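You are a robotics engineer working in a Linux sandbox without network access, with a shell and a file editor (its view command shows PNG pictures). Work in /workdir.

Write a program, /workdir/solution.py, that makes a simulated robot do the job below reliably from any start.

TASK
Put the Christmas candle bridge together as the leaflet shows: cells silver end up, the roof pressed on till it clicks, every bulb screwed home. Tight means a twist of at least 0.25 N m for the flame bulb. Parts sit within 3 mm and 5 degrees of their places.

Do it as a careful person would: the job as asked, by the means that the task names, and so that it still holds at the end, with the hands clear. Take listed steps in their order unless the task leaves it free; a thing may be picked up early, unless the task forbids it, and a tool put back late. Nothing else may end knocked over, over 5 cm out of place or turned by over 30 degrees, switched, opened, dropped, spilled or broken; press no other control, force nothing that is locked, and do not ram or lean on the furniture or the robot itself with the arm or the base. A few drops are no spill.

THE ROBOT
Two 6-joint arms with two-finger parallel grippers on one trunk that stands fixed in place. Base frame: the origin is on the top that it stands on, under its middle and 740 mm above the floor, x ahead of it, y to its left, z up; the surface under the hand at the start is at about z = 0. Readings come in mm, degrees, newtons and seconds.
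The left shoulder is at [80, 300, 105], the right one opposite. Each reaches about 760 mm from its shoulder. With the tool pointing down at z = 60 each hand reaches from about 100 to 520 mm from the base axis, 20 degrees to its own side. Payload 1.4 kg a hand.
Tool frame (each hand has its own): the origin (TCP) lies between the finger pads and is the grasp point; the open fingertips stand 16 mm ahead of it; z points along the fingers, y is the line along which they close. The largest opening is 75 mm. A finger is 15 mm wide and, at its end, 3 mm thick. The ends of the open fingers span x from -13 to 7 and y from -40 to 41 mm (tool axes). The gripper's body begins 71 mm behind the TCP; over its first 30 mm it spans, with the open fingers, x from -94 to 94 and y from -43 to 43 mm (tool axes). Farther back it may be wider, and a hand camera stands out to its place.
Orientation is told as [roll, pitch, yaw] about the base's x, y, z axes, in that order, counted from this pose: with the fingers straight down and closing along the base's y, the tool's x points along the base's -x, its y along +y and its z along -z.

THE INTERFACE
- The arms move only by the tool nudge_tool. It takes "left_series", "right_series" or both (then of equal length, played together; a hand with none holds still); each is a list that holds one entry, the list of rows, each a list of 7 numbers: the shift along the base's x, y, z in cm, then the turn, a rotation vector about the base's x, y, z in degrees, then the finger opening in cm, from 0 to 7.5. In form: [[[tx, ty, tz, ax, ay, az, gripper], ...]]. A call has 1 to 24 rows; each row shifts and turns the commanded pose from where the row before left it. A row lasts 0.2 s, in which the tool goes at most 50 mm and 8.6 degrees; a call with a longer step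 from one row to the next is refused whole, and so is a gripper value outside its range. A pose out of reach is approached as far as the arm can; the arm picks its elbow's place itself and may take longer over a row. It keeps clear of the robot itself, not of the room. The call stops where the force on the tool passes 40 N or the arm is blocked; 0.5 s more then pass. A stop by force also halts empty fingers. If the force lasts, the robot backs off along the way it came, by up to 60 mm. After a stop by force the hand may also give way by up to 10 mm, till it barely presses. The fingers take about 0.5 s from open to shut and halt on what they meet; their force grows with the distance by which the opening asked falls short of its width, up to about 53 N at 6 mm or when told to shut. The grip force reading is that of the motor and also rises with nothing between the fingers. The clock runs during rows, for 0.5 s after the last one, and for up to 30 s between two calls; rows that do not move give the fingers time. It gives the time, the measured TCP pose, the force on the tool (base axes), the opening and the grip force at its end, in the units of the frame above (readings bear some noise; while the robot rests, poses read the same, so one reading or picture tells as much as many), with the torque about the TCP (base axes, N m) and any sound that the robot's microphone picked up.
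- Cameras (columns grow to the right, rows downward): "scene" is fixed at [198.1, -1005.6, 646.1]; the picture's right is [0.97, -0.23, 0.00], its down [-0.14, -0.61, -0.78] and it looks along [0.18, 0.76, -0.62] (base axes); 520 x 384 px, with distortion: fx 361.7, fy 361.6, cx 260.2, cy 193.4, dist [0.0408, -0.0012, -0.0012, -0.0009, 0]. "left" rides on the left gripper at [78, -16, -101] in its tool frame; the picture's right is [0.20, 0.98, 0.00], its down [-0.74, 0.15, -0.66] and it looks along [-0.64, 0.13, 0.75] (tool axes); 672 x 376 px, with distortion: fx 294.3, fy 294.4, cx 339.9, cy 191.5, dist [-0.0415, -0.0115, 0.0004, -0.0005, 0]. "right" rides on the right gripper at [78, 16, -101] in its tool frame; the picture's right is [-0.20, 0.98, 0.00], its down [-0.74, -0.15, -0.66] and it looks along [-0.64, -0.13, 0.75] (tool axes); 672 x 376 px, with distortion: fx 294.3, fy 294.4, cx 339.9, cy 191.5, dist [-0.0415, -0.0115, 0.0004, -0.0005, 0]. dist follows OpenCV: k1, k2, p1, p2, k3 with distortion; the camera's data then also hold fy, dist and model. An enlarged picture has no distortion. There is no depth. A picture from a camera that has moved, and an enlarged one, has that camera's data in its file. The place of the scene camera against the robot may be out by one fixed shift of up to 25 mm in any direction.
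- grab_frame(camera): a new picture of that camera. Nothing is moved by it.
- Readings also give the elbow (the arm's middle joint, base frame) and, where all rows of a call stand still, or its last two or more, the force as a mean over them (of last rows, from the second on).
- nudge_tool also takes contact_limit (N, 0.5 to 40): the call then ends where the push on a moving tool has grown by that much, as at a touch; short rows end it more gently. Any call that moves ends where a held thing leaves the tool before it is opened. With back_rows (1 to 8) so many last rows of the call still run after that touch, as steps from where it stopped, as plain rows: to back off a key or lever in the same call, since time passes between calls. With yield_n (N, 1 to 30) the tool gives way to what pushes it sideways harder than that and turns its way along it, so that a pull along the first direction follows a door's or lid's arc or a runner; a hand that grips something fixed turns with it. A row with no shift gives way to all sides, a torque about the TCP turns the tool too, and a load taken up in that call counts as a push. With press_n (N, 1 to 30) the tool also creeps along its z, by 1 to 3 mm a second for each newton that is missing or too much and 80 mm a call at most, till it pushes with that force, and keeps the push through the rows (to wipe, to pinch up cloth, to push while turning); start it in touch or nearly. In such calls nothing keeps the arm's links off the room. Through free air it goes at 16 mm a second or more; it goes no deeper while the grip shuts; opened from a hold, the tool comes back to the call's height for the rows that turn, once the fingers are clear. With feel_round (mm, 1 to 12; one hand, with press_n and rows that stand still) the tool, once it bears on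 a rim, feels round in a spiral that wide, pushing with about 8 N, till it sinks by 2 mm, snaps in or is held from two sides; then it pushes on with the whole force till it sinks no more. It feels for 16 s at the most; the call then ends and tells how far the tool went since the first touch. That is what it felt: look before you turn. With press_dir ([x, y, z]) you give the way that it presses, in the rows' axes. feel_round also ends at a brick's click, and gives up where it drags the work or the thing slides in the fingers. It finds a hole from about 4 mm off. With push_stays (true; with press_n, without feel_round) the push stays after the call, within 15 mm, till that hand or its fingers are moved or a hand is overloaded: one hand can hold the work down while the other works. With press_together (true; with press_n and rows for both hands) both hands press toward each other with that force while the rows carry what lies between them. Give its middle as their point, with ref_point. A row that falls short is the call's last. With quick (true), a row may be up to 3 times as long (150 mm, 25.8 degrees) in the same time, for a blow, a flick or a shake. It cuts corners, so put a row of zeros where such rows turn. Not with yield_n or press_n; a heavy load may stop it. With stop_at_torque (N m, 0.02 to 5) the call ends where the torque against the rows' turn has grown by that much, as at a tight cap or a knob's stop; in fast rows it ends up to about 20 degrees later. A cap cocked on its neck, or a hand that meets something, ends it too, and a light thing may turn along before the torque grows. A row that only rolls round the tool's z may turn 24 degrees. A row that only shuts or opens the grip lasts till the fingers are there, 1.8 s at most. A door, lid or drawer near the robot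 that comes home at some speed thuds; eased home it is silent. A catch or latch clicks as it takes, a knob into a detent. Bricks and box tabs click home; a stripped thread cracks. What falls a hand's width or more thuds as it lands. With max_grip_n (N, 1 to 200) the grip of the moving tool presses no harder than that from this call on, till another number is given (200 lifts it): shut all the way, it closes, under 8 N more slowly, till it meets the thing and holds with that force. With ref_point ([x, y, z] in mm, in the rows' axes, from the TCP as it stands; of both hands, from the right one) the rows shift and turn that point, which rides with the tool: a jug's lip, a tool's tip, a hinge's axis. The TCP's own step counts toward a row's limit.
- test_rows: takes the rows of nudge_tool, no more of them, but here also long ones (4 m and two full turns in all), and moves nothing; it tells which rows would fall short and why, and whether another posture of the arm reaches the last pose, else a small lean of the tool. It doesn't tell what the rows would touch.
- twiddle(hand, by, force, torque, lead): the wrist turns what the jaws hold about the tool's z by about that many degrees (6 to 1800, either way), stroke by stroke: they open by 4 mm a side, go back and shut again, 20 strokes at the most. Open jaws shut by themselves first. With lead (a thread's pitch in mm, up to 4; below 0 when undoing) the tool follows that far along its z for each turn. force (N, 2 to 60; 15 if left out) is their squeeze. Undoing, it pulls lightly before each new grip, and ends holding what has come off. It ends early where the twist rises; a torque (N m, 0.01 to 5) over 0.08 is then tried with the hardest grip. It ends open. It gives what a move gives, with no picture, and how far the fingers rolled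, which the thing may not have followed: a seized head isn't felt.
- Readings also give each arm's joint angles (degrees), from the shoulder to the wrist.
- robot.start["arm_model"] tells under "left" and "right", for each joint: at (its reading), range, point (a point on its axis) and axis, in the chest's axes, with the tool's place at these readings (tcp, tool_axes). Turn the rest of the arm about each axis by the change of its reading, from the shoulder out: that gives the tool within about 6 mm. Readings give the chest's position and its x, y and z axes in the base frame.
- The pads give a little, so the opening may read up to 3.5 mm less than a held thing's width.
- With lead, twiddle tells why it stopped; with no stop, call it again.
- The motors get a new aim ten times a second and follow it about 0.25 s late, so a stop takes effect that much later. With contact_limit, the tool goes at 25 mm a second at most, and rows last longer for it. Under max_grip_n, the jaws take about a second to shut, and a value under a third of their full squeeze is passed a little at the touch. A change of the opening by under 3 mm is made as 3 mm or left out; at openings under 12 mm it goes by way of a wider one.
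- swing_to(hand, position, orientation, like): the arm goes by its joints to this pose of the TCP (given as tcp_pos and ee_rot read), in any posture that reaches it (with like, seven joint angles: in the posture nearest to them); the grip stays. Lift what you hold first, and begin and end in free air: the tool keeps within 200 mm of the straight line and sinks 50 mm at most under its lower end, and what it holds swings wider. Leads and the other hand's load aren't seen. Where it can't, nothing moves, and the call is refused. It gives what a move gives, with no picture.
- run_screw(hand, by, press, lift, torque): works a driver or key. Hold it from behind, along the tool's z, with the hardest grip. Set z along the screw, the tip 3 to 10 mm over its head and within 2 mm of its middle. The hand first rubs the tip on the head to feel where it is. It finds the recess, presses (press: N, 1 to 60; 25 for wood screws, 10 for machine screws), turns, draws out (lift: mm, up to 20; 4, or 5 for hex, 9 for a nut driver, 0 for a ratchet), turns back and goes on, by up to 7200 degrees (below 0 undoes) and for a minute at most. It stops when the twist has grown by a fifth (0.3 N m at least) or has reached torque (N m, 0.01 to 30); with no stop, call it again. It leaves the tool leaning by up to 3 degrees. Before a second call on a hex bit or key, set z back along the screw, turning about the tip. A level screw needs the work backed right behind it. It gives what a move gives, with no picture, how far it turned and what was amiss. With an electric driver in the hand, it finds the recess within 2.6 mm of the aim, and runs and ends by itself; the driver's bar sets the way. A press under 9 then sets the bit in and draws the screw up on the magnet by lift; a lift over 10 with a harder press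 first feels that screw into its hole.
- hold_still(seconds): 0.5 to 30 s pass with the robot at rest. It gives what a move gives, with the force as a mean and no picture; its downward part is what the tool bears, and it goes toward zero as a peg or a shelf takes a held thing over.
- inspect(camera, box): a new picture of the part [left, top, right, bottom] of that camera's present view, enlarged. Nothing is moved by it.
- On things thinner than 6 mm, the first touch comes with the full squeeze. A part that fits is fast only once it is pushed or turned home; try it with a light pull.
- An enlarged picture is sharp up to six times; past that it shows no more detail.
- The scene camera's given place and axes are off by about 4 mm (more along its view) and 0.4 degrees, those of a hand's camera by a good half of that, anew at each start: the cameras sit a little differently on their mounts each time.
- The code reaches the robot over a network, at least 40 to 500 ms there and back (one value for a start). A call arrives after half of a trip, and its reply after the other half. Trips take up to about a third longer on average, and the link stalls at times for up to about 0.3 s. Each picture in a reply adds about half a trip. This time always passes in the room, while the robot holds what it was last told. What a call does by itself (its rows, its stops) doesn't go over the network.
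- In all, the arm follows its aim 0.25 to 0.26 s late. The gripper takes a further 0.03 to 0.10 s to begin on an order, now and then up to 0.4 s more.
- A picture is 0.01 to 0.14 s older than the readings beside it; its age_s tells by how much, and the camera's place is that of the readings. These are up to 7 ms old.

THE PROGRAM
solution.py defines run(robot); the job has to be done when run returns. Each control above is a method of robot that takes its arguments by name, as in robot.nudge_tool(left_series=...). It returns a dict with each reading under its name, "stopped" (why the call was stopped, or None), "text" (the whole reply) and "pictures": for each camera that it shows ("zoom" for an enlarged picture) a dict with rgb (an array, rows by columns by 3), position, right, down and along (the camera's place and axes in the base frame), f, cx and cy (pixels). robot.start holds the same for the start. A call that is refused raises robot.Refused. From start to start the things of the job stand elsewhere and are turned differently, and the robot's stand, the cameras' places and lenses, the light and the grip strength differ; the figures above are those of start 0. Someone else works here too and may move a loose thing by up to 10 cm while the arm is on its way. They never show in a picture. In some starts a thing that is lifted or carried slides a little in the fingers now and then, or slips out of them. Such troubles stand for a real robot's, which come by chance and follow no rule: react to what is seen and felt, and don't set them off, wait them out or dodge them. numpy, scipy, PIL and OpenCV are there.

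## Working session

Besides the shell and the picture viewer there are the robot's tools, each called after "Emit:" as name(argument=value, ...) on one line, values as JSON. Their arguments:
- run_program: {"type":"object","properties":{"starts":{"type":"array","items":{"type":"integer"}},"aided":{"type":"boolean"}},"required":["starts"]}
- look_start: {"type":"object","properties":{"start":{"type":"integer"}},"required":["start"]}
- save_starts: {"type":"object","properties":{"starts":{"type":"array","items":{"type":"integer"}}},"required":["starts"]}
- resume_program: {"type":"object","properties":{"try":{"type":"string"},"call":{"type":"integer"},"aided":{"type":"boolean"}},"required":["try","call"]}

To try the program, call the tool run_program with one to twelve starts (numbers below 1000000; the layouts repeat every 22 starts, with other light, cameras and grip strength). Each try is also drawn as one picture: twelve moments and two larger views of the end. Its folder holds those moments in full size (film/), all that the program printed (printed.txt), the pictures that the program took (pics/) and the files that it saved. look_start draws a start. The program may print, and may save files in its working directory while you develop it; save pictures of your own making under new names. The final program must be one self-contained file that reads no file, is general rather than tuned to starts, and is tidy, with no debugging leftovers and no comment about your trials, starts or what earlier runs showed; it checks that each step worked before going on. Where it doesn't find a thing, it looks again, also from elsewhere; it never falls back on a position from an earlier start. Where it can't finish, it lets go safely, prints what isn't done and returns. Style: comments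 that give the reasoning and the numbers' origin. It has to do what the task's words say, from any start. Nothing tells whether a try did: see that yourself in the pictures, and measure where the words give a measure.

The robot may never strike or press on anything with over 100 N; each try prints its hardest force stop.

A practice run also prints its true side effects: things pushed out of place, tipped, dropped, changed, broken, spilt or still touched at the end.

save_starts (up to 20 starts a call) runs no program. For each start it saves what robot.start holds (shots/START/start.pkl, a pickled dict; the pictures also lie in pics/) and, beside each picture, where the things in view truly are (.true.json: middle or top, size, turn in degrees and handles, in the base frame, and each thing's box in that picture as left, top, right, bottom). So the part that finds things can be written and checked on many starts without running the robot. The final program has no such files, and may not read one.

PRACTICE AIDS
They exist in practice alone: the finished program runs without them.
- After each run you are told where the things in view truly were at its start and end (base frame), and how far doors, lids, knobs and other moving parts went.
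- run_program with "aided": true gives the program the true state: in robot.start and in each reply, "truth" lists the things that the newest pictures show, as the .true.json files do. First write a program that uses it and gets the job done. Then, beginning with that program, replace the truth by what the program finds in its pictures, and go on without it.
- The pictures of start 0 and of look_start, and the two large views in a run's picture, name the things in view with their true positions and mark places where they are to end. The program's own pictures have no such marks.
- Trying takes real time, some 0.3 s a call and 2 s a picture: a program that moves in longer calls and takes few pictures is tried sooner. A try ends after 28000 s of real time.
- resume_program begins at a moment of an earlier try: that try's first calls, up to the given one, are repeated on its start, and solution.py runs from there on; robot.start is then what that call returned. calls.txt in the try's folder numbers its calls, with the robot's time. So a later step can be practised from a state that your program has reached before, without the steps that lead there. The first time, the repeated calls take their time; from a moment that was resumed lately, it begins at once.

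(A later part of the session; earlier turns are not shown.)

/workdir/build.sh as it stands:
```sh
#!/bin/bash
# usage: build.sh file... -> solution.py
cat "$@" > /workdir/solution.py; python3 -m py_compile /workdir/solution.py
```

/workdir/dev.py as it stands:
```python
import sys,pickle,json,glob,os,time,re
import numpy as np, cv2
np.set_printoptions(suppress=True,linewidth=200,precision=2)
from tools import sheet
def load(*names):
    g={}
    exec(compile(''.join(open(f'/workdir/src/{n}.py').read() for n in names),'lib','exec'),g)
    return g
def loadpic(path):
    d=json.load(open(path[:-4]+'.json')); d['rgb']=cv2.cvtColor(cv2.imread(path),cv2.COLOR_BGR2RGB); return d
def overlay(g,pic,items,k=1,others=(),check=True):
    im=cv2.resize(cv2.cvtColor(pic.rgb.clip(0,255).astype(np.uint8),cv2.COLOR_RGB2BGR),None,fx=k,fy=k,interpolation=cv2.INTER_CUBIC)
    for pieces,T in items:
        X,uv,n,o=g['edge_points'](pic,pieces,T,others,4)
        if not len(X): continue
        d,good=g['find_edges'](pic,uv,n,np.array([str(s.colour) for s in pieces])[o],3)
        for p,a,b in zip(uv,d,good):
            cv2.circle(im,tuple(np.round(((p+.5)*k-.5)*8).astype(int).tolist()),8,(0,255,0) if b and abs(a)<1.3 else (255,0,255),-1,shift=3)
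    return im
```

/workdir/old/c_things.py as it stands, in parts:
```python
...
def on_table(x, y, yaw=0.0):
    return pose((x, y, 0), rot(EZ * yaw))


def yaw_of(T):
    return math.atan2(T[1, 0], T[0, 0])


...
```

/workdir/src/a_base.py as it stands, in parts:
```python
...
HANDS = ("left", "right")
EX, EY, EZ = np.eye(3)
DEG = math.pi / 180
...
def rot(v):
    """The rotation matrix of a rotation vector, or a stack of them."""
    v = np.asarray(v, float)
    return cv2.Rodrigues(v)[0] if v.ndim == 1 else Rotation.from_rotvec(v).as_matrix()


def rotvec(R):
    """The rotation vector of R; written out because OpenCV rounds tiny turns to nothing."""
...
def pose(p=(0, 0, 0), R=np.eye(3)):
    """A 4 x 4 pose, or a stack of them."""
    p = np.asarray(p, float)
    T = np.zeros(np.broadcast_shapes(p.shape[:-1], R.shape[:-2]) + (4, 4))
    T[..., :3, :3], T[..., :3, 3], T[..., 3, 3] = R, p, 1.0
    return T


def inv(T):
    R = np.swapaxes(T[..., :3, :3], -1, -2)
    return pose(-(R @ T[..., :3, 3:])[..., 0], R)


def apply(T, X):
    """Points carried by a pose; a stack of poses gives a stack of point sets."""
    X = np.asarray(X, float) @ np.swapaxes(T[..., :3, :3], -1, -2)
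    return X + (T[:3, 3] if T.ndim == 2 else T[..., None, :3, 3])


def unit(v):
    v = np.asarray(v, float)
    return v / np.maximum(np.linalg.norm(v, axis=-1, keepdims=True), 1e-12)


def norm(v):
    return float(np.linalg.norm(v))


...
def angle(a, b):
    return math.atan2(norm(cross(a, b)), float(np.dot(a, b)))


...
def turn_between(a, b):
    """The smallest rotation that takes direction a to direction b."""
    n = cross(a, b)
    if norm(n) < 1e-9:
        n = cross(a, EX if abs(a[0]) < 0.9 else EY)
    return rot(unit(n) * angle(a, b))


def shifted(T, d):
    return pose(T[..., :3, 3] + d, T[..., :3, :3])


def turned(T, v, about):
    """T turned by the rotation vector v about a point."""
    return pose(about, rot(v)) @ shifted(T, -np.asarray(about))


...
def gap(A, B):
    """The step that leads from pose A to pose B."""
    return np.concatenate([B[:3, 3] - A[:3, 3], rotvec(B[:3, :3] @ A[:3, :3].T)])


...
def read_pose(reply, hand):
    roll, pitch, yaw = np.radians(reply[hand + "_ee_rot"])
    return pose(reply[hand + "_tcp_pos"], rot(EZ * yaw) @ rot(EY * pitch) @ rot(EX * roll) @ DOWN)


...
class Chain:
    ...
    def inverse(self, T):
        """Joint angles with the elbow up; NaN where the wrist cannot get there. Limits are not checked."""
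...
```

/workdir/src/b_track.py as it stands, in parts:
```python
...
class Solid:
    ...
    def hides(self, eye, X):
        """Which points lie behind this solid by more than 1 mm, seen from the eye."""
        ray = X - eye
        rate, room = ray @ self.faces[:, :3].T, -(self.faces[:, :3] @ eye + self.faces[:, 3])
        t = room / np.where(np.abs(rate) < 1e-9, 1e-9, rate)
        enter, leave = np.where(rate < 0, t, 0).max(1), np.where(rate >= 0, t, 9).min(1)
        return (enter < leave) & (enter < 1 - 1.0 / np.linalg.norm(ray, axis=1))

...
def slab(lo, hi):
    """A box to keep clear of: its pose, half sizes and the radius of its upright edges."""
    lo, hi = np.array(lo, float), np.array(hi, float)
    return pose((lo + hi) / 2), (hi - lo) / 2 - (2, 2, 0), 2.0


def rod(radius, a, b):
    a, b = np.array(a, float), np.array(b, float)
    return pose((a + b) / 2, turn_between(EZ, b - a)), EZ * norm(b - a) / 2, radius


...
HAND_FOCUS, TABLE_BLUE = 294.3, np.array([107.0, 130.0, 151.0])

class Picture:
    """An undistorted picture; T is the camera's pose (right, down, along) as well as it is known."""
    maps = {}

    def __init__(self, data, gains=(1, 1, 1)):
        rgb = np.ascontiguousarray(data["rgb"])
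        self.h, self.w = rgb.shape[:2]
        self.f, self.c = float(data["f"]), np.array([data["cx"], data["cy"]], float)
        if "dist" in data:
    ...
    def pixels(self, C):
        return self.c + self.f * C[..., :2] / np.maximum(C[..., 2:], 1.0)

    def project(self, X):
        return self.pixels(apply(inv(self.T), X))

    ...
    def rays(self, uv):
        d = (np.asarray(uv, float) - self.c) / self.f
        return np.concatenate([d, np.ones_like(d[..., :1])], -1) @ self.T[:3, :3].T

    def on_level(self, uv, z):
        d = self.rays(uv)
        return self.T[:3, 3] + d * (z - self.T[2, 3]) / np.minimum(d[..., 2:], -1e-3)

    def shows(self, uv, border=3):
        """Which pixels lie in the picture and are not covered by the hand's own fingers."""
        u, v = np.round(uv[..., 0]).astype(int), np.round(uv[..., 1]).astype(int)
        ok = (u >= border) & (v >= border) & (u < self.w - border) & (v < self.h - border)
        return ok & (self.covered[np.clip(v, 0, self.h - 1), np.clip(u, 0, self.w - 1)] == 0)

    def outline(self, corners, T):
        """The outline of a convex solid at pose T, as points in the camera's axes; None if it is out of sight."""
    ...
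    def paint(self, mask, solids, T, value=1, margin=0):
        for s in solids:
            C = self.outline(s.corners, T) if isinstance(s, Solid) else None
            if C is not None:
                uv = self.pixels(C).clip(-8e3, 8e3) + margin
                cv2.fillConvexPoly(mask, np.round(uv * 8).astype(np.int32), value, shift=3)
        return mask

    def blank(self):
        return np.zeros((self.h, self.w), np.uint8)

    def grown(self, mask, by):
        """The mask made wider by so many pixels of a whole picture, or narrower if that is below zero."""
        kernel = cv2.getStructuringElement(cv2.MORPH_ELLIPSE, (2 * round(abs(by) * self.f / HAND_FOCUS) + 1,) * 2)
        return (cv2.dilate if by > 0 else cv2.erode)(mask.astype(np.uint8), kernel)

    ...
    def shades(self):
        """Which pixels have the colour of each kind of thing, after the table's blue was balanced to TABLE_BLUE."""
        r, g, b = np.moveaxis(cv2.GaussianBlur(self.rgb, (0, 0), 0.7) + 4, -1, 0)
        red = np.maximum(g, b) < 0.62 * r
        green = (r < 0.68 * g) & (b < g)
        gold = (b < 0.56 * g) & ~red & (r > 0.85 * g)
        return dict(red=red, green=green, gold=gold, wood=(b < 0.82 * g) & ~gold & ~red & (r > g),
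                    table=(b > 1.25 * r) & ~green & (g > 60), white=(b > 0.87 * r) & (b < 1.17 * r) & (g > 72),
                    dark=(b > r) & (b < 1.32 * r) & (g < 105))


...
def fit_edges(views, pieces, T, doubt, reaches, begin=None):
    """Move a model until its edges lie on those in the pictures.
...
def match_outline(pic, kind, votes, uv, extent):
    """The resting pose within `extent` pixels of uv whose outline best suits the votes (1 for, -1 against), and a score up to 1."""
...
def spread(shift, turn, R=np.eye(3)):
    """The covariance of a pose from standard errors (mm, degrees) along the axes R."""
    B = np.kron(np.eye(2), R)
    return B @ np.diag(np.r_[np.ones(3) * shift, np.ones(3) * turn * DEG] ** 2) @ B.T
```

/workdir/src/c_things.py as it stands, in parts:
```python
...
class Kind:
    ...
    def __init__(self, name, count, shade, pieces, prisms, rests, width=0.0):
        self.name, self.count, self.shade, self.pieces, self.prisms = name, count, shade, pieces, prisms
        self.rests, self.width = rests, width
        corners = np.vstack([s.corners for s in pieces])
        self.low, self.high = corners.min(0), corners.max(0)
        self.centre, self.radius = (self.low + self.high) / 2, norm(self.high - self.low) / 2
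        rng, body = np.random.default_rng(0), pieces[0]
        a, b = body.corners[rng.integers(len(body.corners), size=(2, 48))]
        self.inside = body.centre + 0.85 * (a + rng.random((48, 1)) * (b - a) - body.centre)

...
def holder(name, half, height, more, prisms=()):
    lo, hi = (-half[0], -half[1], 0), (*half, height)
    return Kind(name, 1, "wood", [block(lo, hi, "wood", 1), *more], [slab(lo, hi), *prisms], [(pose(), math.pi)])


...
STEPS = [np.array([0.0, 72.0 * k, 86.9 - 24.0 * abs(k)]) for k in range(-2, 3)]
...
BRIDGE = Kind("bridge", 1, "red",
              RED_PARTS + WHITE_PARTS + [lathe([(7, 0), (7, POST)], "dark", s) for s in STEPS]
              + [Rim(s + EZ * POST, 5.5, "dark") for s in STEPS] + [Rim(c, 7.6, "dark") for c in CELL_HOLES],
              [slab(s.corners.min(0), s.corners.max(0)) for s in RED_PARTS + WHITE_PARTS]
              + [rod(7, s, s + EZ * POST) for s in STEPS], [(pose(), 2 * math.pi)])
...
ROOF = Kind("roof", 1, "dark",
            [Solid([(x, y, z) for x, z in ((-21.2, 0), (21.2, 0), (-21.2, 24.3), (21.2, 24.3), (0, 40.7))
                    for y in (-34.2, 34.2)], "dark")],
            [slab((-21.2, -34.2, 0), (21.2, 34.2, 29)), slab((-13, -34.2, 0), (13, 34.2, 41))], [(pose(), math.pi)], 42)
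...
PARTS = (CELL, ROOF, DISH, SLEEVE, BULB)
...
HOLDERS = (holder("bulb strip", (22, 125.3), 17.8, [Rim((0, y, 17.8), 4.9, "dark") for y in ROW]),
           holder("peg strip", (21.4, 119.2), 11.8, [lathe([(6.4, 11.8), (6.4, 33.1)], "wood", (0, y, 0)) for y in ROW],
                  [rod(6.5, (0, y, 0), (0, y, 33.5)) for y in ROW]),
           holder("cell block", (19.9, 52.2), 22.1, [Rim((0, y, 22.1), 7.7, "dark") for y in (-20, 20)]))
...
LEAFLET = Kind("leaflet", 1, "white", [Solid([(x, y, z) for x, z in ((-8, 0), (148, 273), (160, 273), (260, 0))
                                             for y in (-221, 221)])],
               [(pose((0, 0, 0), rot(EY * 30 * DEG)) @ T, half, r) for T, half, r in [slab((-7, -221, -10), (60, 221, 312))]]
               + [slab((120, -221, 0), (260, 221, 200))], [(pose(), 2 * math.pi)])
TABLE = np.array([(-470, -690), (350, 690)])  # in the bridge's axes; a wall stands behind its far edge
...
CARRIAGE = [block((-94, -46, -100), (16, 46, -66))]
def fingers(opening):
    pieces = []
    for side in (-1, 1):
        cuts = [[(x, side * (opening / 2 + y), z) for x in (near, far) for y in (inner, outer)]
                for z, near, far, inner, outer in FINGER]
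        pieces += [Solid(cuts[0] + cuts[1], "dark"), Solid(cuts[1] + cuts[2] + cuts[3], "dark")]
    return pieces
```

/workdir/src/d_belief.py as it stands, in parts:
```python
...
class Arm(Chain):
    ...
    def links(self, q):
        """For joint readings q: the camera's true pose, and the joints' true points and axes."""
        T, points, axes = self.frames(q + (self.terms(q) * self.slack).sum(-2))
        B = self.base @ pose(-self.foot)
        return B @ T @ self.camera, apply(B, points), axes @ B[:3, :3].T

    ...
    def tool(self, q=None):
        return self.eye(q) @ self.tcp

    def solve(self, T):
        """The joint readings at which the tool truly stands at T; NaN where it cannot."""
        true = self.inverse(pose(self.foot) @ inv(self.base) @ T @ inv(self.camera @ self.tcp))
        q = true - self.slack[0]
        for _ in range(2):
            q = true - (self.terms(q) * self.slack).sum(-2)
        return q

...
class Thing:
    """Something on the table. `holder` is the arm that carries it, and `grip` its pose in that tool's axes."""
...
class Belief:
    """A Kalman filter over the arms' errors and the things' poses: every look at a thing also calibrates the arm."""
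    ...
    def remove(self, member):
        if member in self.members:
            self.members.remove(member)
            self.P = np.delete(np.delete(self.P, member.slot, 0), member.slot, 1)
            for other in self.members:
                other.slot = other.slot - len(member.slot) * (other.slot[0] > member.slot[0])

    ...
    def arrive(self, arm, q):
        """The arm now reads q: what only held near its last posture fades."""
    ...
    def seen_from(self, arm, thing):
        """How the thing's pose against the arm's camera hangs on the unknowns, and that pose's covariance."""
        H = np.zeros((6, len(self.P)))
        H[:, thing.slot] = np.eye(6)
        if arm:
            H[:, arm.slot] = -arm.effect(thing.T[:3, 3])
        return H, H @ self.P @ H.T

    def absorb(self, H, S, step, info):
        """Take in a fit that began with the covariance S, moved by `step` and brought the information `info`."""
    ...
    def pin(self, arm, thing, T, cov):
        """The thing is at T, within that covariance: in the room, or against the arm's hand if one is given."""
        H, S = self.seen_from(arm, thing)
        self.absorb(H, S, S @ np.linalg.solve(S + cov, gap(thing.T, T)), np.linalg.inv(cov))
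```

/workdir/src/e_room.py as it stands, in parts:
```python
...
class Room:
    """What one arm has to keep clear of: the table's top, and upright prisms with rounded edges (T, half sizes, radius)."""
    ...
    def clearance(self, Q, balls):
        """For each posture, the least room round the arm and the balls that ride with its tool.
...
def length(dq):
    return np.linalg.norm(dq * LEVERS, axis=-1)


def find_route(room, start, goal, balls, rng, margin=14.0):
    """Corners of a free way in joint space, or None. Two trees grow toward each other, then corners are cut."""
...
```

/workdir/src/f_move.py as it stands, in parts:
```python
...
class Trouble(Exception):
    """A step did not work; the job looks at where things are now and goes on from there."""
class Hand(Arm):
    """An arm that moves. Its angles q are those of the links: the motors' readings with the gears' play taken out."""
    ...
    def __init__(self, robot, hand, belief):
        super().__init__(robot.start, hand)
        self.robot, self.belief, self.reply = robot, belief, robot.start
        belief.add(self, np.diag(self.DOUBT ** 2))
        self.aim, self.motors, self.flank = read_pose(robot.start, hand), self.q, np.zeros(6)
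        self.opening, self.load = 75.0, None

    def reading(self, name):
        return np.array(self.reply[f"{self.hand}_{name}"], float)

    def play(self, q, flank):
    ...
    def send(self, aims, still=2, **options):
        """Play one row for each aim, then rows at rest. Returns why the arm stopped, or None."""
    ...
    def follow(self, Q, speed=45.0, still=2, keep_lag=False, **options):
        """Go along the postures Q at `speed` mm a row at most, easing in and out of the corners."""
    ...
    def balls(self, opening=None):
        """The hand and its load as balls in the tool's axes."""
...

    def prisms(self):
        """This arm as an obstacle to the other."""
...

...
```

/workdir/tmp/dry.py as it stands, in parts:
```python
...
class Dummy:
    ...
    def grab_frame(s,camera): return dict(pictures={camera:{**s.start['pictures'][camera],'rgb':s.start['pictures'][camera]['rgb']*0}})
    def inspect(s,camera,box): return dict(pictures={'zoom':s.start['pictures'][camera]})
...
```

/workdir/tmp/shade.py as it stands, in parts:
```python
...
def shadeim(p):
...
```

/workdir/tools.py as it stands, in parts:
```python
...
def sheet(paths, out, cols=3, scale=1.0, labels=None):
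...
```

View /workdir/tmp/a.png

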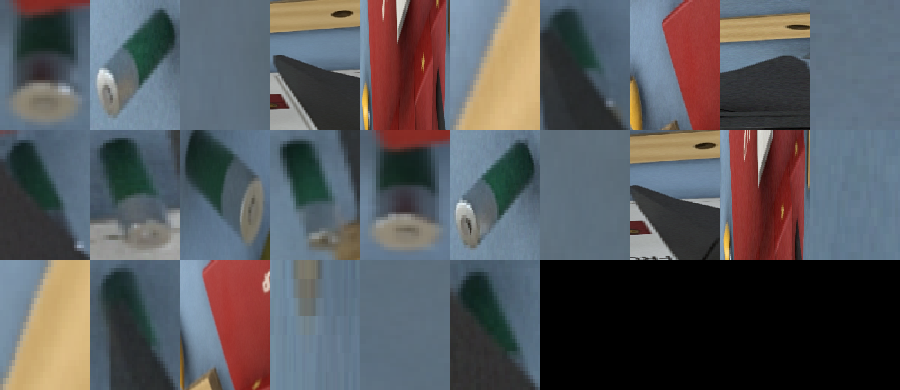

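```bash
cd /workdir; python3 - <<'E'
s=open('src/b_track.py').read()
s=s.replace('green = (r < 0.68 * g) & (b < g)','green = (r + b < 1.76 * g) & (r < 0.8 * g) & (b < 1.08 * g)')
s=s.replace('''class Picture:''','''def balance(data):
    """Gains that take out a camera's cast and brightness; the bluest fifth of what is not dark is the table."""
    rgb = data["rgb"][::3, ::3].reshape(-1, 3) + 1.0
    rgb = rgb[rgb[:, 1] > 60]
    blue = np.log(rgb[:, 2] / rgb[:, 0])
    return TABLE_BLUE / np.median(rgb[np.abs(blue - np.percentile(blue, 85)) < 0.07], 0)


class Picture:''')
open('src/b_track.py','w').write(s)
E
cat > src/g_scene.py <<'E'


# ---------------------------------------------------------------- keeping track of what is where

class Scene:
    """The things on the table, kept up to date from the hands' pictures."""
    CELL_SIZE = 6.0  # of the floor map

    def __init__(self, robot):
        self.robot, self.belief = robot, Belief()
        self.hands = [Hand(robot, name, self.belief) for name in HANDS]
        self.gains = {name: balance(data) for name, data in robot.start["pictures"].items()}
        self.things, self.bridge, self.leaflet, self.site = [], None, None, None

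    def loose(self, kind):
        """The things of this kind that wait on the table and were seen often enough to be sure of, best seen first."""
        return sorted((t for t in self.things if t.kind is kind and t.sightings >= 3 and t.place is None and not t.holder),
                      key=lambda t: -t.sightings)

    def placed(self):
        return [t for t in self.things if t.place is not None]

    def where(self, thing):
        if thing.holder:
            return thing.holder.tool() @ thing.grip
        return thing.T if thing.place is None else self.bridge.T @ thing.place

    def forget(self, thing):
        self.things.remove(thing)
        self.belief.remove(thing)

    def picture(self, hand, data):
        pic = Picture(data, self.gains[hand.hand])
        pic.T = hand.eye()
        pic.covered = pic.grown(pic.paint(pic.blank(), fingers(hand.reading("finger_gap")) + CARRIAGE, hand.tool()), 2)
        return pic

    def others(self, pic, thing):
        """What may hide part of the thing."""
        eye, found = pic.T[:3, 3], []
        ray = apply(self.where(thing), thing.kind.centre) - eye
        for other in self.things + [self.leaflet] * bool(self.leaflet):
            T = self.where(other)
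            to = apply(T, other.kind.centre) - eye
            if other is not thing and norm(to - ray * np.clip(to @ ray / (ray @ ray), 0, 1)) < other.kind.radius + thing.kind.radius:
                found.append((other.kind.pieces, T))
        return found

    def fit(self, pic, thing, S, begin=None):
        """Fit the thing's edges, searching as far as the covariance S lets its corners stray."""
        T, kind = self.where(thing), thing.kind
        scale = pic.scale(T[:3, 3])
        stray = math.sqrt(np.trace(S[:3, :3]) / 2 + np.trace(S[3:, 3:]) * kind.radius ** 2 / 3) * min(scale, 5.0)
        reach = np.clip(2 + 2 * stray, 3, 16) if begin is None else np.clip(0.13 * kind.radius * min(scale, 5.0), 4, 16)
        reaches = np.geomspace(reach, 2, 2 + int(reach / 4.5)).round().astype(int)
        return fit_edges([(pic, self.others(pic, thing))], kind.pieces, T, S, reaches, begin)

    def colours(self, pic, thing, T):
        """Of the pixels where its body should show at T: the shares in its own colour and in the table's, and their number."""
        body = [s for s in thing.kind.pieces if s.colour == thing.kind.pieces[0].colour]
        mask = pic.paint(pic.paint(pic.blank(), body, T), [s for s in thing.kind.pieces if s not in body and s.colour], T, 0)
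        v, u = np.nonzero(cv2.erode(mask, np.ones((3, 3), np.uint8)) & (pic.covered == 0))
        step = 1 + len(u) // 150
        uv, v, u = np.c_[u, v][::step], v[::step], u[::step]
        X = pic.T[:3, 3] + unit(pic.rays(uv)) * (norm(apply(T, body[0].centre) - pic.T[:3, 3]) - thing.kind.width / 2)
        free = np.ones(len(u), bool)
        for pieces, S in self.others(pic, thing):
            eye, Y = apply(inv(S), pic.T[:3, 3]), apply(inv(S), X)
            for s in pieces:
                if isinstance(s, Solid) and len(Y):
                    free &= ~s.hides(eye, Y)
        if not free.any():
            return 0.0, 0.0, 0
        return pic.shades[thing.kind.shade][v, u][free].mean(), pic.shades["table"][v, u][free].mean(), free.sum() * step

    def track(self, hand, pic, thing, begin=None):
        """Look for a thing where it should be. True if it is there, False if it is not, None if the picture cannot tell."""
        H, S = self.belief.seen_from(hand, thing)
        fit = self.fit(pic, thing, S, begin)
        own, table, count = self.colours(pic, thing, fit.T)
        step = gap(thing.T, fit.T)
        if fit.hits >= 10 and fit.share > 0.55 and own > 0.55 and step @ np.linalg.solve(S, step) < 40:
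            self.belief.absorb(H, S, step, fit.info)
            pic.T = hand.eye()
            thing.sightings, thing.misses = thing.sightings + 1, 0
            self.snap(thing)
            return True
        own, table, count = self.colours(pic, thing, thing.T)
        return False if count > 40 and (table > 0.5 or own < 0.2) else None

    def snap(self, thing):
        """Once a thing's height and tilt are plain, and they are those of a rest, it is taken to rest exactly so."""
        doubt = self.belief.doubt(thing)
        if not 0.3 ** 2 < doubt[2, 2] < 1.6 ** 2 or thing.sightings < 3:
            return
        for rest, _ in thing.kind.rests:
            up = thing.T[:3, :3] @ rest[2, :3]
            centre = apply(thing.T, thing.kind.centre)
            T = turned(thing.T, rotvec(turn_between(up, EZ)), centre)
            drop = T[2, 3] - rest[2, 3]
            if angle(up, EZ) < 5 * DEG and abs(drop) < 2.6:
                self.belief.pin(None, thing, shifted(T, -drop * EZ), spread((300, 300, 0.25), (0.3, 0.3, 60)))

    def add(self, kind, T, shift=40.0):
        """A new thing. Parts may stand on something or lean against it; round ones are never rolled about their axis."""
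        thing = Thing(kind, T)
        if kind not in PARTS:
            cov = spread((shift, shift, 0.05), (0.02, 0.02, 10))
        else:
            tilt = 3 if T[2, 2] > 0.9 else 14
            cov = spread((shift, shift, 7), 0) + spread(0, (tilt, tilt, 10 if kind is ROOF else 0.01), T[:3, :3])
        self.belief.add(thing, cov)
        self.things.append(thing)
        return thing

    def on_the_table(self, pic, X):
        """Whether a thing could stand at X and be seen there."""
        eye, p = pic.T[:3, 3], apply(inv(self.site), X)
        M = inv(self.leaflet.T)
        return ((TABLE[0] < p[:2]).all() and (p[:2] < TABLE[1]).all() and norm(X - eye) < 750 and norm(X[:2]) > 60
                and not LEAFLET.pieces[0].hides(apply(M, eye), apply(M, X[None]))[0])

    def discover(self, hand, pic, missed):
        """Find things in the patches of colour that no known thing explains."""
        known = pic.blank()
        for thing in self.things:
            if thing not in missed:
                pic.paint(known, thing.kind.pieces, self.where(thing))
        pic.paint(known, LEAFLET.pieces, self.leaflet.T, 2)
        for thing in self.things:
            if thing not in missed:
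                pic.paint(known, thing.kind.pieces, self.where(thing))
        unsure = (pic.grown(known == 1, 2) | pic.covered) > 0
        for shade in ("wood", "gold", "white", "green", "dark"):
            kinds = [k for k in PARTS + HOLDERS if k.shade == shade]
            mask = pic.grown(pic.grown(pic.shades[shade] & ~unsure & ((known < 2) | (shade == "green")), -1), 1)
            count, labels, stats, centres = cv2.connectedComponentsWithStats(mask)
            votes = np.where(unsure, 0, np.where(pic.shades[shade], 1, -1)).astype(np.float32)
            for (_, _, w, h, area), uv in zip(stats[1:], centres[1:]):
                X = pic.on_level(uv, 15)
                fitting = [k for k in kinds if 0.2 < area / pic.scale(X) ** 2 / k.face < (6 if k in PARTS else 2.2)]
                if not self.on_the_table(pic, X):
                    continue
                matches = [(*match_outline(pic, k, votes, uv, max(w, h) / 2), k) for k in fitting]
                for T, score, kind in sorted(matches, key=lambda m: -m[1])[:2]:
                    if score > 0.55 and self.admit(hand, pic, kind, T, missed):
                        break

    def admit(self, hand, pic, kind, T, missed):
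        """Take a match for a new thing if its edges bear it out; it replaces one of its kind that was not found there."""
        centre = apply(T, kind.centre)
        if not pic.shows(pic.project(centre), 8):
            return False
        stale = [t for t in missed if t.kind is kind and t in self.things and norm(apply(t.T, kind.centre) - centre) < kind.radius]
        for thing in stale:
            self.things.remove(thing)
        thing = self.add(kind, T)
        H, S = self.belief.seen_from(hand, thing)
        fit = self.fit(pic, thing, S, T)
        own, _, count = self.colours(pic, thing, fit.T)
        good = fit.hits >= 12 and fit.share > 0.68 and own > 0.7 and count > 12 and abs(fit.T[2, 3] - T[2, 3]) < 24
        self.things += stale
        if not good:
            self.forget(thing)
            return False
        self.belief.absorb(H, S, gap(T, fit.T), fit.info)
        thing.sightings = 1
        for old in stale:
            self.forget(old)
        return True

    def track_bridge(self, hand, pic):
        if pic.shows(pic.project(apply(self.bridge.T, STEPS))).sum() < 2 and pic.shades["red"].mean() < 0.04:
            return None
        seen = self.track(hand, pic, self.bridge)
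        if not seen and pic.f < 1.2 * HAND_FOCUS:
            T, score = find_bridge(pic)
            if score > 0.5:
                seen = self.track(hand, pic, self.bridge, T)
        return seen

    def study(self, hand, pic):
        """Take in a picture. Returns the things that it shows."""
        seen = [self.bridge] if self.track_bridge(hand, pic) else []
        if self.leaflet is None:
            return seen
        missed = []
        for thing in sorted(self.things, key=lambda t: -t.sightings):
            centre = apply(thing.T, thing.kind.centre)
            if thing is self.bridge or thing.holder or thing.place is not None or norm(centre - pic.T[:3, 3]) > 750:
                continue
            if not pic.shows(pic.project(apply(thing.T, thing.kind.inside))).any():
                continue
            found = self.track(hand, pic, thing)
            (seen if found else missed).append(thing)
            thing.misses += found is False
        if pic.f < 1.2 * HAND_FOCUS:
            before = set(self.things)
            self.discover(hand, pic, missed)
            seen += [t for t in self.things if t not in before]
        for thing in missed:
            if thing in self.things and thing.misses > (thing.sightings > 2):
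                self.forget(thing)
        return seen

    def find_leaflet(self, pics):
        """Lay the pictures on the table's plane; the leaflet's front edge is where the table gives way to paper."""
        xs, ys = (np.arange(lo, hi, self.CELL_SIZE) for lo, hi in TABLE.T)
        X = apply(self.site, np.stack(np.meshgrid(xs, ys, [0.0], indexing="ij"), -1)[:, :, 0])
        table, paper = np.zeros((2, len(xs), len(ys)))
        for pic in pics:
            uv = pic.project(X)
            ok = pic.shows(uv) & (np.linalg.norm(X - pic.T[:3, 3], axis=-1) < 750)
            u, v = np.round(uv[ok]).astype(int).T
            table[ok] += pic.shades["table"][v, u]
            paper[ok] += pic.shades["white"][v, u]
        votes = np.clip(paper, 0, 1) - np.clip(table, 0, 2)
        best, best_score = None, -9e9
        x, y = np.meshgrid(np.arange(-12, 13) * self.CELL_SIZE, np.arange(-44, 45) * self.CELL_SIZE, indexing="ij")
        for yaw in np.arange(-14, 15, 2) * DEG:
            ahead, aside = x * math.cos(yaw) + y * math.sin(yaw), np.abs(y * math.cos(yaw) - x * math.sin(yaw))
            stencil = 1.5 * ((0 < ahead) & (ahead < 30) & (aside < 212)) - 0.5 * ((np.abs(ahead) < 30) & (aside < 250))
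            _, score, _, (j, i) = cv2.minMaxLoc(cv2.filter2D(votes, -1, stencil, borderType=cv2.BORDER_CONSTANT))
            if score > best_score:
                best, best_score = self.site @ on_table(xs[i], ys[j], yaw), score
        self.leaflet = Thing(LEAFLET, best)
        self.floor_map = table, paper


def find_bridge(pic):
    """The bridge's pose from one picture alone, and its score."""
    red = pic.shades["red"]
    # Bare table speaks against the bridge; anything else may be an arm in front of it.
    votes = np.where(red, 1, np.where(pic.shades["table"], -1, -0.3)).astype(np.float32) * (pic.covered == 0)
    _, _, stats, centres = cv2.connectedComponentsWithStats(pic.grown(red, 1))
    found = [(None, 0.0)]
    for k in 1 + np.argsort(-stats[1:, cv2.CC_STAT_AREA])[:2]:
        X = pic.on_level(centres[k], 30)
        if norm(X[:2]) < 900 and stats[k, cv2.CC_STAT_AREA] > 0.12 * BRIDGE.face * pic.scale(X) ** 2:
            found.append(match_outline(pic, BRIDGE, votes, centres[k], 60 * pic.scale(X)))
    return max(found, key=lambda f: f[1])
E
python3 - <<'E'
s=open('/workdir/src/c_things.py').read()
s=s.replace('''        a, b = body.corners[''','''        self.face = np.prod(np.sort(np.ptp(body.corners, axis=0))[1:])
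        a, b = body.corners[''')
open('/workdir/src/c_things.py','w').write(s)
E
cat > tmp/fb.py <<'E'
from dev import *
g=load('a_base','b_track','c_things','d_belief','e_room','f_move','g_scene'); globals().update(g)
for s in range(40):
    st=pickle.load(open(f'shots/{s}/start.pkl','rb')); o=[]
    for n,d in st['pictures'].items():
        t=time.time(); T,sc=find_bridge(Picture(d,balance(d)))
        o.append(f"{n} -" if T is None else f"{n} {T[0,3]:.0f},{T[1,3]:.0f} {yaw_of(T)/DEG:.0f} {sc:.2f}")
    print(s,' | '.join(o))
E
./py tmp/fb.py
```

```text
0 scene 401,-190 -6 0.56 | right 428,-223 -6 0.34 | left -
1 scene 417,-277 0 0.59 | right 417,-296 0 0.41 | left -
2 scene 408,-15 -0 0.45 | right - | left 402,207 32 0.16
3 scene 414,113 -0 0.79 | right - | left -
4 scene 423,-291 -0 0.70 | right 419,-302 -6 0.43 | left -
5 scene 393,-200 0 0.74 | right 429,-213 -6 0.35 | left -
6 scene 411,-36 -0 0.69 | right 362,-342 -167 0.17 | left -
7 scene 421,-308 0 0.71 | right 423,-298 -6 0.43 | left -
8 scene 419,-93 -0 0.55 | right 393,-255 -32 0.22 | left -
9 scene 431,-306 0 0.73 | right 415,-295 0 0.41 | left -
10 scene 440,41 0 0.44 | right - | left 394,232 32 0.20
11 scene 421,-290 -0 0.76 | right 431,-297 -6 0.42 | left -
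12 scene 395,-88 0 0.54 | right 400,-245 -22 0.22 | left -
13 scene 356,-150 -177 0.24 | right 651,-217 -65 0.26 | left -
14 scene 362,52 177 0.40 | right 404,-197 -32 0.15 | left 402,204 32 0.16
15 scene 408,-285 -0 0.73 | right 426,-296 -6 0.43 | left -
16 scene 409,-220 5 0.29 | right - | left 403,216 32 0.17
17 scene 433,-205 0 0.56 | right 427,-215 -6 0.34 | left -
18 scene 402,97 -0 0.75 | right - | left 417,179 11 0.21
19 scene 430,22 -0 0.63 | right 399,-202 -32 0.14 | left 403,201 32 0.15
20 scene 426,-218 43 0.69 | right 541,-101 129 0.23 | left -
21 scene 425,-291 0 0.74 | right 411,-292 -6 0.45 | left -
22 scene 399,-224 0 0.51 | right 423,-255 -11 0.34 | left -
23 scene 421,-284 -0 0.79 | right 415,-298 -0 0.42 | left -
24 scene 418,8 0 0.65 | right - | left 403,202 32 0.16
25 scene 432,76 0 0.81 | right - | left -
26 scene 405,-304 0 0.62 | right 413,-291 0 0.42 | left -
27 scene 399,-203 0 0.69 | right 425,-214 -6 0.34 | left -
28 scene 379,-345 -172 0.35 | right 359,-335 -167 0.16 | left -
29 scene 386,-297 -0 0.67 | right 421,-297 -6 0.45 | left -
30 scene 410,-76 0 0.58 | right 392,-258 -32 0.22 | left -
31 scene 403,-291 0 0.76 | right 423,-305 -6 0.40 | left -
32 scene 358,116 177 0.38 | right - | left 399,225 27 0.20
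33 scene 400,-353 -0 0.75 | right 417,-295 0 0.42 | left -
34 scene 421,-92 0 0.55 | right 399,-243 -22 0.23 | left -
35 scene 407,-84 -161 0.37 | right 498,-213 -43 0.28 | left -
36 scene 350,63 177 0.37 | right 407,-185 -27 0.15 | left 404,205 32 0.16
37 scene 409,-307 0 0.79 | right 432,-297 -11 0.39 | left -
38 scene 432,28 -6 0.48 | right - | left 398,213 32 0.16
39 scene 420,-203 -0 0.79 | right 424,-221 -6 0.34 | left -
```

```bash
cd /workdir; cat > src/h_crew.py <<'E'


# ---------------------------------------------------------------- moving about and looking round

class Crew(Scene):
    """Both arms at the table: one works while the other keeps out of the way."""
    CRUISE = 75.0  # between two jobs a hand stays above this height: a sleeve on a peg reaches to 74 mm

    def __init__(self, robot):
        super().__init__(robot)
        self.rng, self.album, self.parked = np.random.default_rng(0), [], set()

    def room(self, hand, without=(), floor=0.0, alone=False):
        """The obstacles for one arm; `alone` leaves out the other arm, which can be sent away."""
        fixed = [rod(55, (0, 0, 0), (0, 0, 110)), rod(32, (0, 0, 60), (-250, 0, 500))]  # the mast between the arms
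        for arm in self.hands:
            foot = arm.base[:3, 3] * (1, 1, 0)
            fixed += [rod(50, foot, foot + 140 * EZ), slab(foot - (40, 106, 0), foot + (40, 106, 22))]
            if arm is not hand and not alone:
                fixed += arm.prisms()
        behind = [slab((TABLE[1, 0], -1500, 0), (900, 1500, 1500))]
        if self.leaflet is None:
            behind.append(slab((120, *TABLE[0, 1:], 0), (900, *TABLE[1, 1:], 300)))
        fixed += [(self.site @ T, half, r) for T, half, r in behind]
        for thing in self.things + [self.leaflet] * bool(self.leaflet):
            if thing not in without and not thing.holder:
                fixed += [(self.where(thing) @ T, half, r) for T, half, r in thing.kind.prisms]
        return Room(hand, fixed, floor)

    def go(self, hand, q, floor=CRUISE, still=3, speed=45.0):
        """Bring an arm to the posture q by a free way."""
        way = find_route(self.room(hand, floor=floor), hand.q, q, hand.balls(), self.rng)
        if way is None and floor > 0:
            way = find_route(self.room(hand), hand.q, q, hand.balls(), self.rng)
        if way is None:
            raise Trouble("no free way")
        self.parked.discard(hand)
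        stop = hand.follow(np.array(way[1:]), speed, still)
        if stop:
            raise Trouble(f"the {hand.hand} arm was stopped on its way: {stop}")

    def park(self, hand):
        """Draw an arm up and turn it outward, as far as there is room."""
        if hand not in self.parked:
            Q = np.radians([(turn, -35, 108, 78, 90, 0) for turn in (-70, -50, -90, -110, -130, -30, -10, 10, 30, 50, 70)])
            self.go(hand, Q[np.argmax(self.room(hand, alone=True).clearance(Q, hand.balls()) > 25)], still=0)
            self.parked.add(hand)

    def use(self, hand):
        for other in self.hands:
            if other is not hand:
                self.park(other)

    def look(self, hand):
        """Take a picture and learn from it. Returns the things seen."""
        data = self.robot.grab_frame(camera=hand.hand)["pictures"][hand.hand]
        if self.leaflet is None:
            self.album.append((hand, hand.q, data))
        return self.study(hand, self.picture(hand, data))

    def enlarged(self, hand, X, size):
        """A picture of what lies within `size` mm of the points X."""
        whole = hand.lens
        whole.T = hand.eye()
        uv = whole.project(np.atleast_2d(X))
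        half = np.ptp(uv, axis=0) / 2 + size * whole.scale(np.atleast_2d(X)[0])
        half = np.clip(max(half[0] / whole.w, half[1] / whole.h), 0.09, 0.41) * np.array([whole.w, whole.h])
        middle = np.clip((uv.min(0) + uv.max(0)) / 2, half + 1, (whole.w, whole.h) - half - 1)
        box = [int(a) for a in (*(middle - half), *(middle + half))]
        return self.picture(hand, self.robot.inspect(camera=hand.hand, box=box)["pictures"]["zoom"])

    def measure_fingers(self, hand, count=3):
        """Find the fingertips in the first pictures: the camera sits some 2 mm differently on its mount each time."""
        views = []
        for _, _, data in [entry for entry in self.album if entry[0] is hand][:count]:
            pic = Picture(data, self.gains[hand.hand])
            pic.T = pose()
            pic.covered[int(pic.c[1] + 0.34 * pic.f):] = 1  # farther back the fingers' shape is only roughly modelled
            views.append((pic, []))
        fit = fit_edges(views, fingers(hand.reading("finger_gap")), hand.tcp, spread(2, 0.15), (12, 8, 5, 3, 2))
        if fit.share > 0.5:
            hand.tcp = fit.T
        print("fingers", hand.hand, round(fit.share, 2), gap(inv(hand.camera), fit.T).round(2))

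    def table_points(self):
        """Points spread over the part of the table that an arm can reach."""
        grid = np.stack(np.meshgrid(*(np.arange(lo + 15, hi, 30.0) for lo, hi in TABLE.T), [10.0]), -1).reshape(-1, 3)
        X = apply(self.site, grid)
        keep = np.min([np.linalg.norm(X - hand.foot, axis=1) for hand in self.hands], 0) < 760
        if self.leaflet:
            keep &= LEAFLET.pieces[0].distance(apply(inv(self.leaflet.T), X)) > 0
        return X[keep]

    def best_view(self, hand, X, wants, floor, with_bridge=False):
        """The posture that shows most of the wanted points X at little travel: it, its worth, and how well each point shows."""
        Q = np.radians(self.rng.uniform((-110, -40, 45, 35, 50, -112), (110, 45, 125, 84, 130, 112), (2500, 6)))
        eye = hand.links(Q)[0]
        keep = (eye[:, 2, 2] < -0.72) & (eye[:, 2, 3] > floor + 90) & (eye[:, 2, 3] < 470)
        lens = hand.lens

        def showing(eyes, points):
            C = apply(inv(eyes), points)
            distance = np.linalg.norm(C, axis=-1)
            return lens.shows(lens.pixels(C), 25) * (distance < 680) * np.minimum((eyes[:, 2, 3:] / distance) * (420 / distance) ** 2, 1)

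        if with_bridge:
            keep[keep] = (showing(eye[keep], apply(self.bridge.T, STEPS)) > 0).sum(1) >= 4
        Q, eye = Q[keep][:260], eye[keep][:260]
        if len(Q) == 0:
            return None, 0.0, None
        shown = showing(eye, X)
        worth = shown @ wants / (1 + length(Q - hand.q) / 1500)
        room = self.room(hand, floor=floor, alone=True)
        for best in np.array_split(np.argsort(-worth), 8):
            for k in best[room.clearance(Q[best], hand.balls()) > 22] if len(best) else ():
                return Q[k], worth[k], shown[k]
        return None, 0.0, None

    def search(self, done, near=None, most=40, hands=None):
        """Look over the table from ever new places, first near a given point, until done() holds."""
        X = self.table_points()
        wants = np.full(len(X), 0.03 if near is not None else 1.0)
        if near is not None:
            wants += np.linalg.norm(X - near, axis=1) < 170
        for _ in range(most):
            if done():
                break
            views = {hand: self.best_view(hand, X, wants, 130) for hand in hands or self.hands}
            hand = max(views, key=lambda h: views[h][1] * (0.55 if h in self.parked else 1))
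            q, _, shown = views[hand]
            if q is not None:
                self.use(hand)
                self.go(hand, q, 110)
                self.look(hand)
                wants *= 1 - 0.6 * shown
        return done()

    def rise(self):
        """Lift both hands blindly. They start at the top of what they reach with the fingers down, so they also lean outward."""
        for hand in self.hands:
            T, outward = hand.aim, rot(EZ * hand.sign * hand.q[0])
            hand.send([turned(shifted(T, 12 * k * EZ), outward @ EY * -3.2 * k * DEG, T[:3, 3] + 12 * k * EZ) for k in range(1, 11)], 0)

    def spot_bridge(self):
        """Look from high up until the bridge is found. These postures are drawn back and turned inward, so nothing is near."""
        for hand in self.hands[::-1]:
            home = hand.q
            for turn in (22, 45, 0):
                hand.follow(np.radians([[max(turn, hand.q[0] / DEG * (turn == 0)), -15, 92, 84, 62, 90]]), still=3)
                data = self.robot.grab_frame(camera=hand.hand)["pictures"][hand.hand]
                self.gains[hand.hand] = balance(data)
                pic = self.picture(hand, data)
                T, score = find_bridge(pic)
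                print("spot", hand.hand, turn, round(score, 2))
                if score > 0.45:
                    self.bridge = self.add(BRIDGE, T, 60)
                    if self.track(hand, pic, self.bridge, T):
                        self.site = self.bridge.T
                        return
                    self.forget(self.bridge)
            hand.follow(home[None], still=0)
        raise Trouble("the bridge is nowhere to be seen")

    def survey(self):
        """Calibrate both arms on the bridge, then find everything else."""
        self.rise()
        self.spot_bridge()
        X = self.table_points()
        # The leaflet stands behind the bridge; its front edge has to be seen before anything goes lower.
        wants = 1.0 + 3 * (np.abs(apply(inv(self.site), X)[:, 0] - 100) < 70)
        for hand in self.hands[::-1]:
            self.use(hand)
            for k in range(7):
                q, _, shown = self.best_view(hand, X, wants, 215, with_bridge=k < 5)
                if q is not None:
                    self.go(hand, q, 190)
                    self.look(hand)
                    wants *= 1 - 0.6 * shown
            self.measure_fingers(hand)
            self.site = self.bridge.T
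        self.review()
        self.search(lambda: all(len(self.loose(kind)) >= kind.count for kind in PARTS))

    def review(self):
        """Go through the first pictures again, now that it is known where they were taken from."""
        now = {hand: hand.q for hand in self.hands}

        def pictures():
            for hand, q, data in self.album:
                self.belief.arrive(hand, q)
                yield hand, self.picture(hand, data)

        self.find_leaflet(pic for _, pic in pictures())
        for hand, pic in pictures():
            self.study(hand, pic)
        for hand, q in now.items():
            self.belief.arrive(hand, q)
E
python3 - <<'E'
s=open('/workdir/src/f_move.py').read()
s=s.replace('''        self.opening, self.load = 75.0, None
''','''        self.opening, self.load = 75.0, None
        self.lens = Picture(robot.start["pictures"][hand])  # for working out what a picture would show
        self.lens.T = self.eye()
        self.lens.paint(self.lens.covered, fingers(75) + CARRIAGE, self.tool())
''')
open('/workdir/src/f_move.py','w').write(s)
E
cat > tmp/rec.py <<'E'

# ---- development only: records every call with its reply
import pickle, time, traceback
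class Recorder:
    def __init__(s, robot): s.robot=robot; s.start=robot.start; s.Refused=robot.Refused; s.log=[]; s.truth={}; s.take(robot.start)
    def take(s,r):
        for t in r.get('truth',[]): s.truth[t['name'],tuple(t['centre'])]=t
    def __getattr__(s,name):
        def f(**k):
            r=getattr(s.robot,name)(**k); s.take(r); s.log.append((name,k,r,s.state() if 'pictures' in r and r['pictures'] else None)); return r
        return f
    def state(s): return None
    def save(s): pickle.dump(dict(start=s.start,log=s.log,truth=s.truth),open('log.pkl','wb'))
E
cat > tmp/surv.py <<'E'
def run(robot):
    R=Recorder(robot); c=Crew(R); R.state=lambda:{h.hand:h.q for h in c.hands}
    try:
        c.survey()
    except Exception: traceback.print_exc()
    R.save()
    print('cpu',round(time.process_time()),'pics',sum(l[0]=='grab_frame' for l in R.log),'leaflet',c.leaflet and (inv(c.site)@c.leaflet.T)[:2,3].round(),c.leaflet and round(yaw_of(inv(c.site)@c.leaflet.T)/DEG))
    print({k.name:[t.sightings for t in c.things if t.kind is k] for k in PARTS+HOLDERS})
E
./build.sh src/{a_base,b_track,c_things,d_belief,e_room,f_move,g_scene,h_crew}.py tmp/rec.py tmp/surv.py
cat > tmp/dry2.py <<'E'
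# replays old survey pictures through the new Scene
from dev import *
g=load('a_base','b_track','c_things','d_belief','e_room','f_move','g_scene','h_crew'); globals().update(g)
from dry import Dummy
D=pickle.load(open(f'runs/{sys.argv[1]}/log.pkl','rb'))
R=Dummy(0); R.start=D['start']; c=Crew(R); H={h.hand:h for h in c.hands}
for l in D['log']:
    if l['tag']!='view': continue
    h=H[l['hand']]; h.reply=l['r']; c.belief.arrive(h,h.inverse(read_pose(l['r'],h.hand))); pic=c.picture(h,l['pic']); c.album.append((h,h.q,l['pic']))
    if c.bridge is None:
        T,sc=find_bridge(pic); print('spot',h.hand,sc)
        if sc>.45:
            c.bridge=c.add(BRIDGE,T,60)
            if c.track(h,pic,c.bridge,T): c.site=c.bridge.T
            else: c.forget(c.bridge); c.bridge=None
    else: print(h.hand,len(c.study(h,pic)),end='; ')
c.site=c.bridge.T; t=time.time(); c.review(); print('\n',time.time()-t,c.bridge.T[:3,3],(inv(c.site)@c.leaflet.T)[:2,3])
for t in sorted(c.things,key=lambda t:t.kind.name): print(t.kind.name,t.sightings,apply(t.T,t.kind.centre),round(angle(t.T[:3,2],EZ)/DEG))
print(sorted({(t['name'],tuple(t['centre'])) for t in D['truth']}))
print(c.best_view(H['right'],c.table_points(),np.ones(len(c.table_points())),130)[:2])
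E
./py tmp/dry2.py 008_start6
```

```text
spot left 0.0
spot right 0.4366346597671509
spot left 0.0
spot right 0.57024085521698
left 0; right 1; left 0; right 1; left 1; right 0; left 1; right 0; left 1; right 0; left 1; right 0; left 0; right 0; left 1; right 0; left 1; right 0; left 0; right 1; left 0; right 1; left 0; right 1; left 0; right 1; left 0; right 1; 
 4.766522407531738 [402.25 -47.21   0.02] [ 124. -228.]
bridge 29 [368.25 -47.08  76.42] 0
bulb 5 [ 451.58 -524.49   10.34] 90
bulb 8 [ 338.74 -411.72   10.5 ] 90
bulb 7 [ 256.42 -457.23   10.03] 90
bulb 2 [ 346.64 -564.16    8.35] 90
bulb 3 [ 212.76 -413.19   10.12] 90
cell block 2 [ 374.77 -454.47   11.04] 0
cell block 4 [ 246.99 -215.74   11.04] 0
dish 6 [207.08 453.37   5.28] 0
dish 8 [310.87 250.55   5.45] 0
dish 5 [532.68 113.17   5.44] 0
dish 5 [165.33  60.83   5.55] 0
dish 2 [206.02 189.73  -1.66] 1
peg strip 11 [383.43 297.93  16.53] 0
peg strip 10 [ 380.42 -390.88   16.55] 0
roof 16 [ 175.45 -252.59   20.35] 0
sleeve 10 [468.96 210.12  30.79] 0
sleeve 8 [201.17 -11.45  30.67] 0
sleeve 9 [214.21 399.42  30.64] 0
sleeve 12 [209.91 305.46  30.7 ] 0
sleeve 8 [457.65 293.88  30.6 ] 0
[('candle sleeve', (209.0, -15.0, 31.0)), ('candle sleeve', (217.0, 302.0, 31.0)), ('candle sleeve', (221.0, 396.0, 31.0)), ('candle sleeve', (465.0, 291.0, 31.0)), ('candle sleeve', (476.0, 207.0, 31.0)), ('drip dish', (173.0, 58.0, 6.0)), ('drip dish', (213.0, 188.0, 6.0)), ('drip dish', (213.0, 450.0, 6.0)), ('drip dish', (318.0, 248.0, 6.0)), ('drip dish', (539.0, 110.0, 6.0)), ('flame bulb', (265.0, -462.0, 10.0)), ('flame bulb', (347.0, -416.0, 10.0)), ('flame bulb', (356.0, -568.0, 10.0)), ('flame bulb', (461.0, -529.0, 10.0)), ('green cell', (201.0, -58.0, 25.0)), ('green cell', (465.0, -294.0, 25.0))]
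(array([ 0.03, -0.21,  1.56,  1.46,  0.96,  1.71]), np.float64(148.3448849704195))
```

```bash
cd /workdir; cat >> dev.py <<'E'
ALL=['a_base','b_track','c_things','d_belief','e_room','f_move','g_scene','h_crew']
def draw(g,c,pic,k=1.0):
    im=cv2.resize(cv2.cvtColor(pic.rgb.clip(0,255).astype(np.uint8),cv2.COLOR_RGB2BGR),None,fx=k,fy=k,interpolation=cv2.INTER_CUBIC)
    for t in c.things+[c.leaflet]*bool(c.leaflet):
        T=c.where(t); p=None
        for s in t.kind.pieces:
            C=pic.outline(s.corners,T)
            if C is not None:
                p=((pic.pixels(C).clip(-4e3,4e3)+.5)*k-.5); cv2.polylines(im,[np.round(p*8).astype(np.int32)],True,(0,255,0) if t.sightings>2 else (255,0,255),1,cv2.LINE_AA,3)
        if p is not None and t.kind.name not in('bridge','leaflet'): cv2.putText(im,t.kind.name[:6]+str(t.sightings),tuple((p.max(0)).astype(int).tolist()),0,.4,(0,255,255),1,cv2.LINE_AA)
    return im
E
cat >> tmp/dry2.py <<'E'
ims=[]
from shade import shadeim
for h,q,d in [a for a in c.album if a[0].hand=='right'][::5][:3]:
    c.belief.arrive(h,q); p=c.picture(h,d); ims+=[draw(g,c,p),shadeim(p)]
sheet(ims,'tmp/a.png',2,labels=['']*9)
E
./py tmp/dry2.py 008_start6 >/dev/null
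```

```text
(no output)
```

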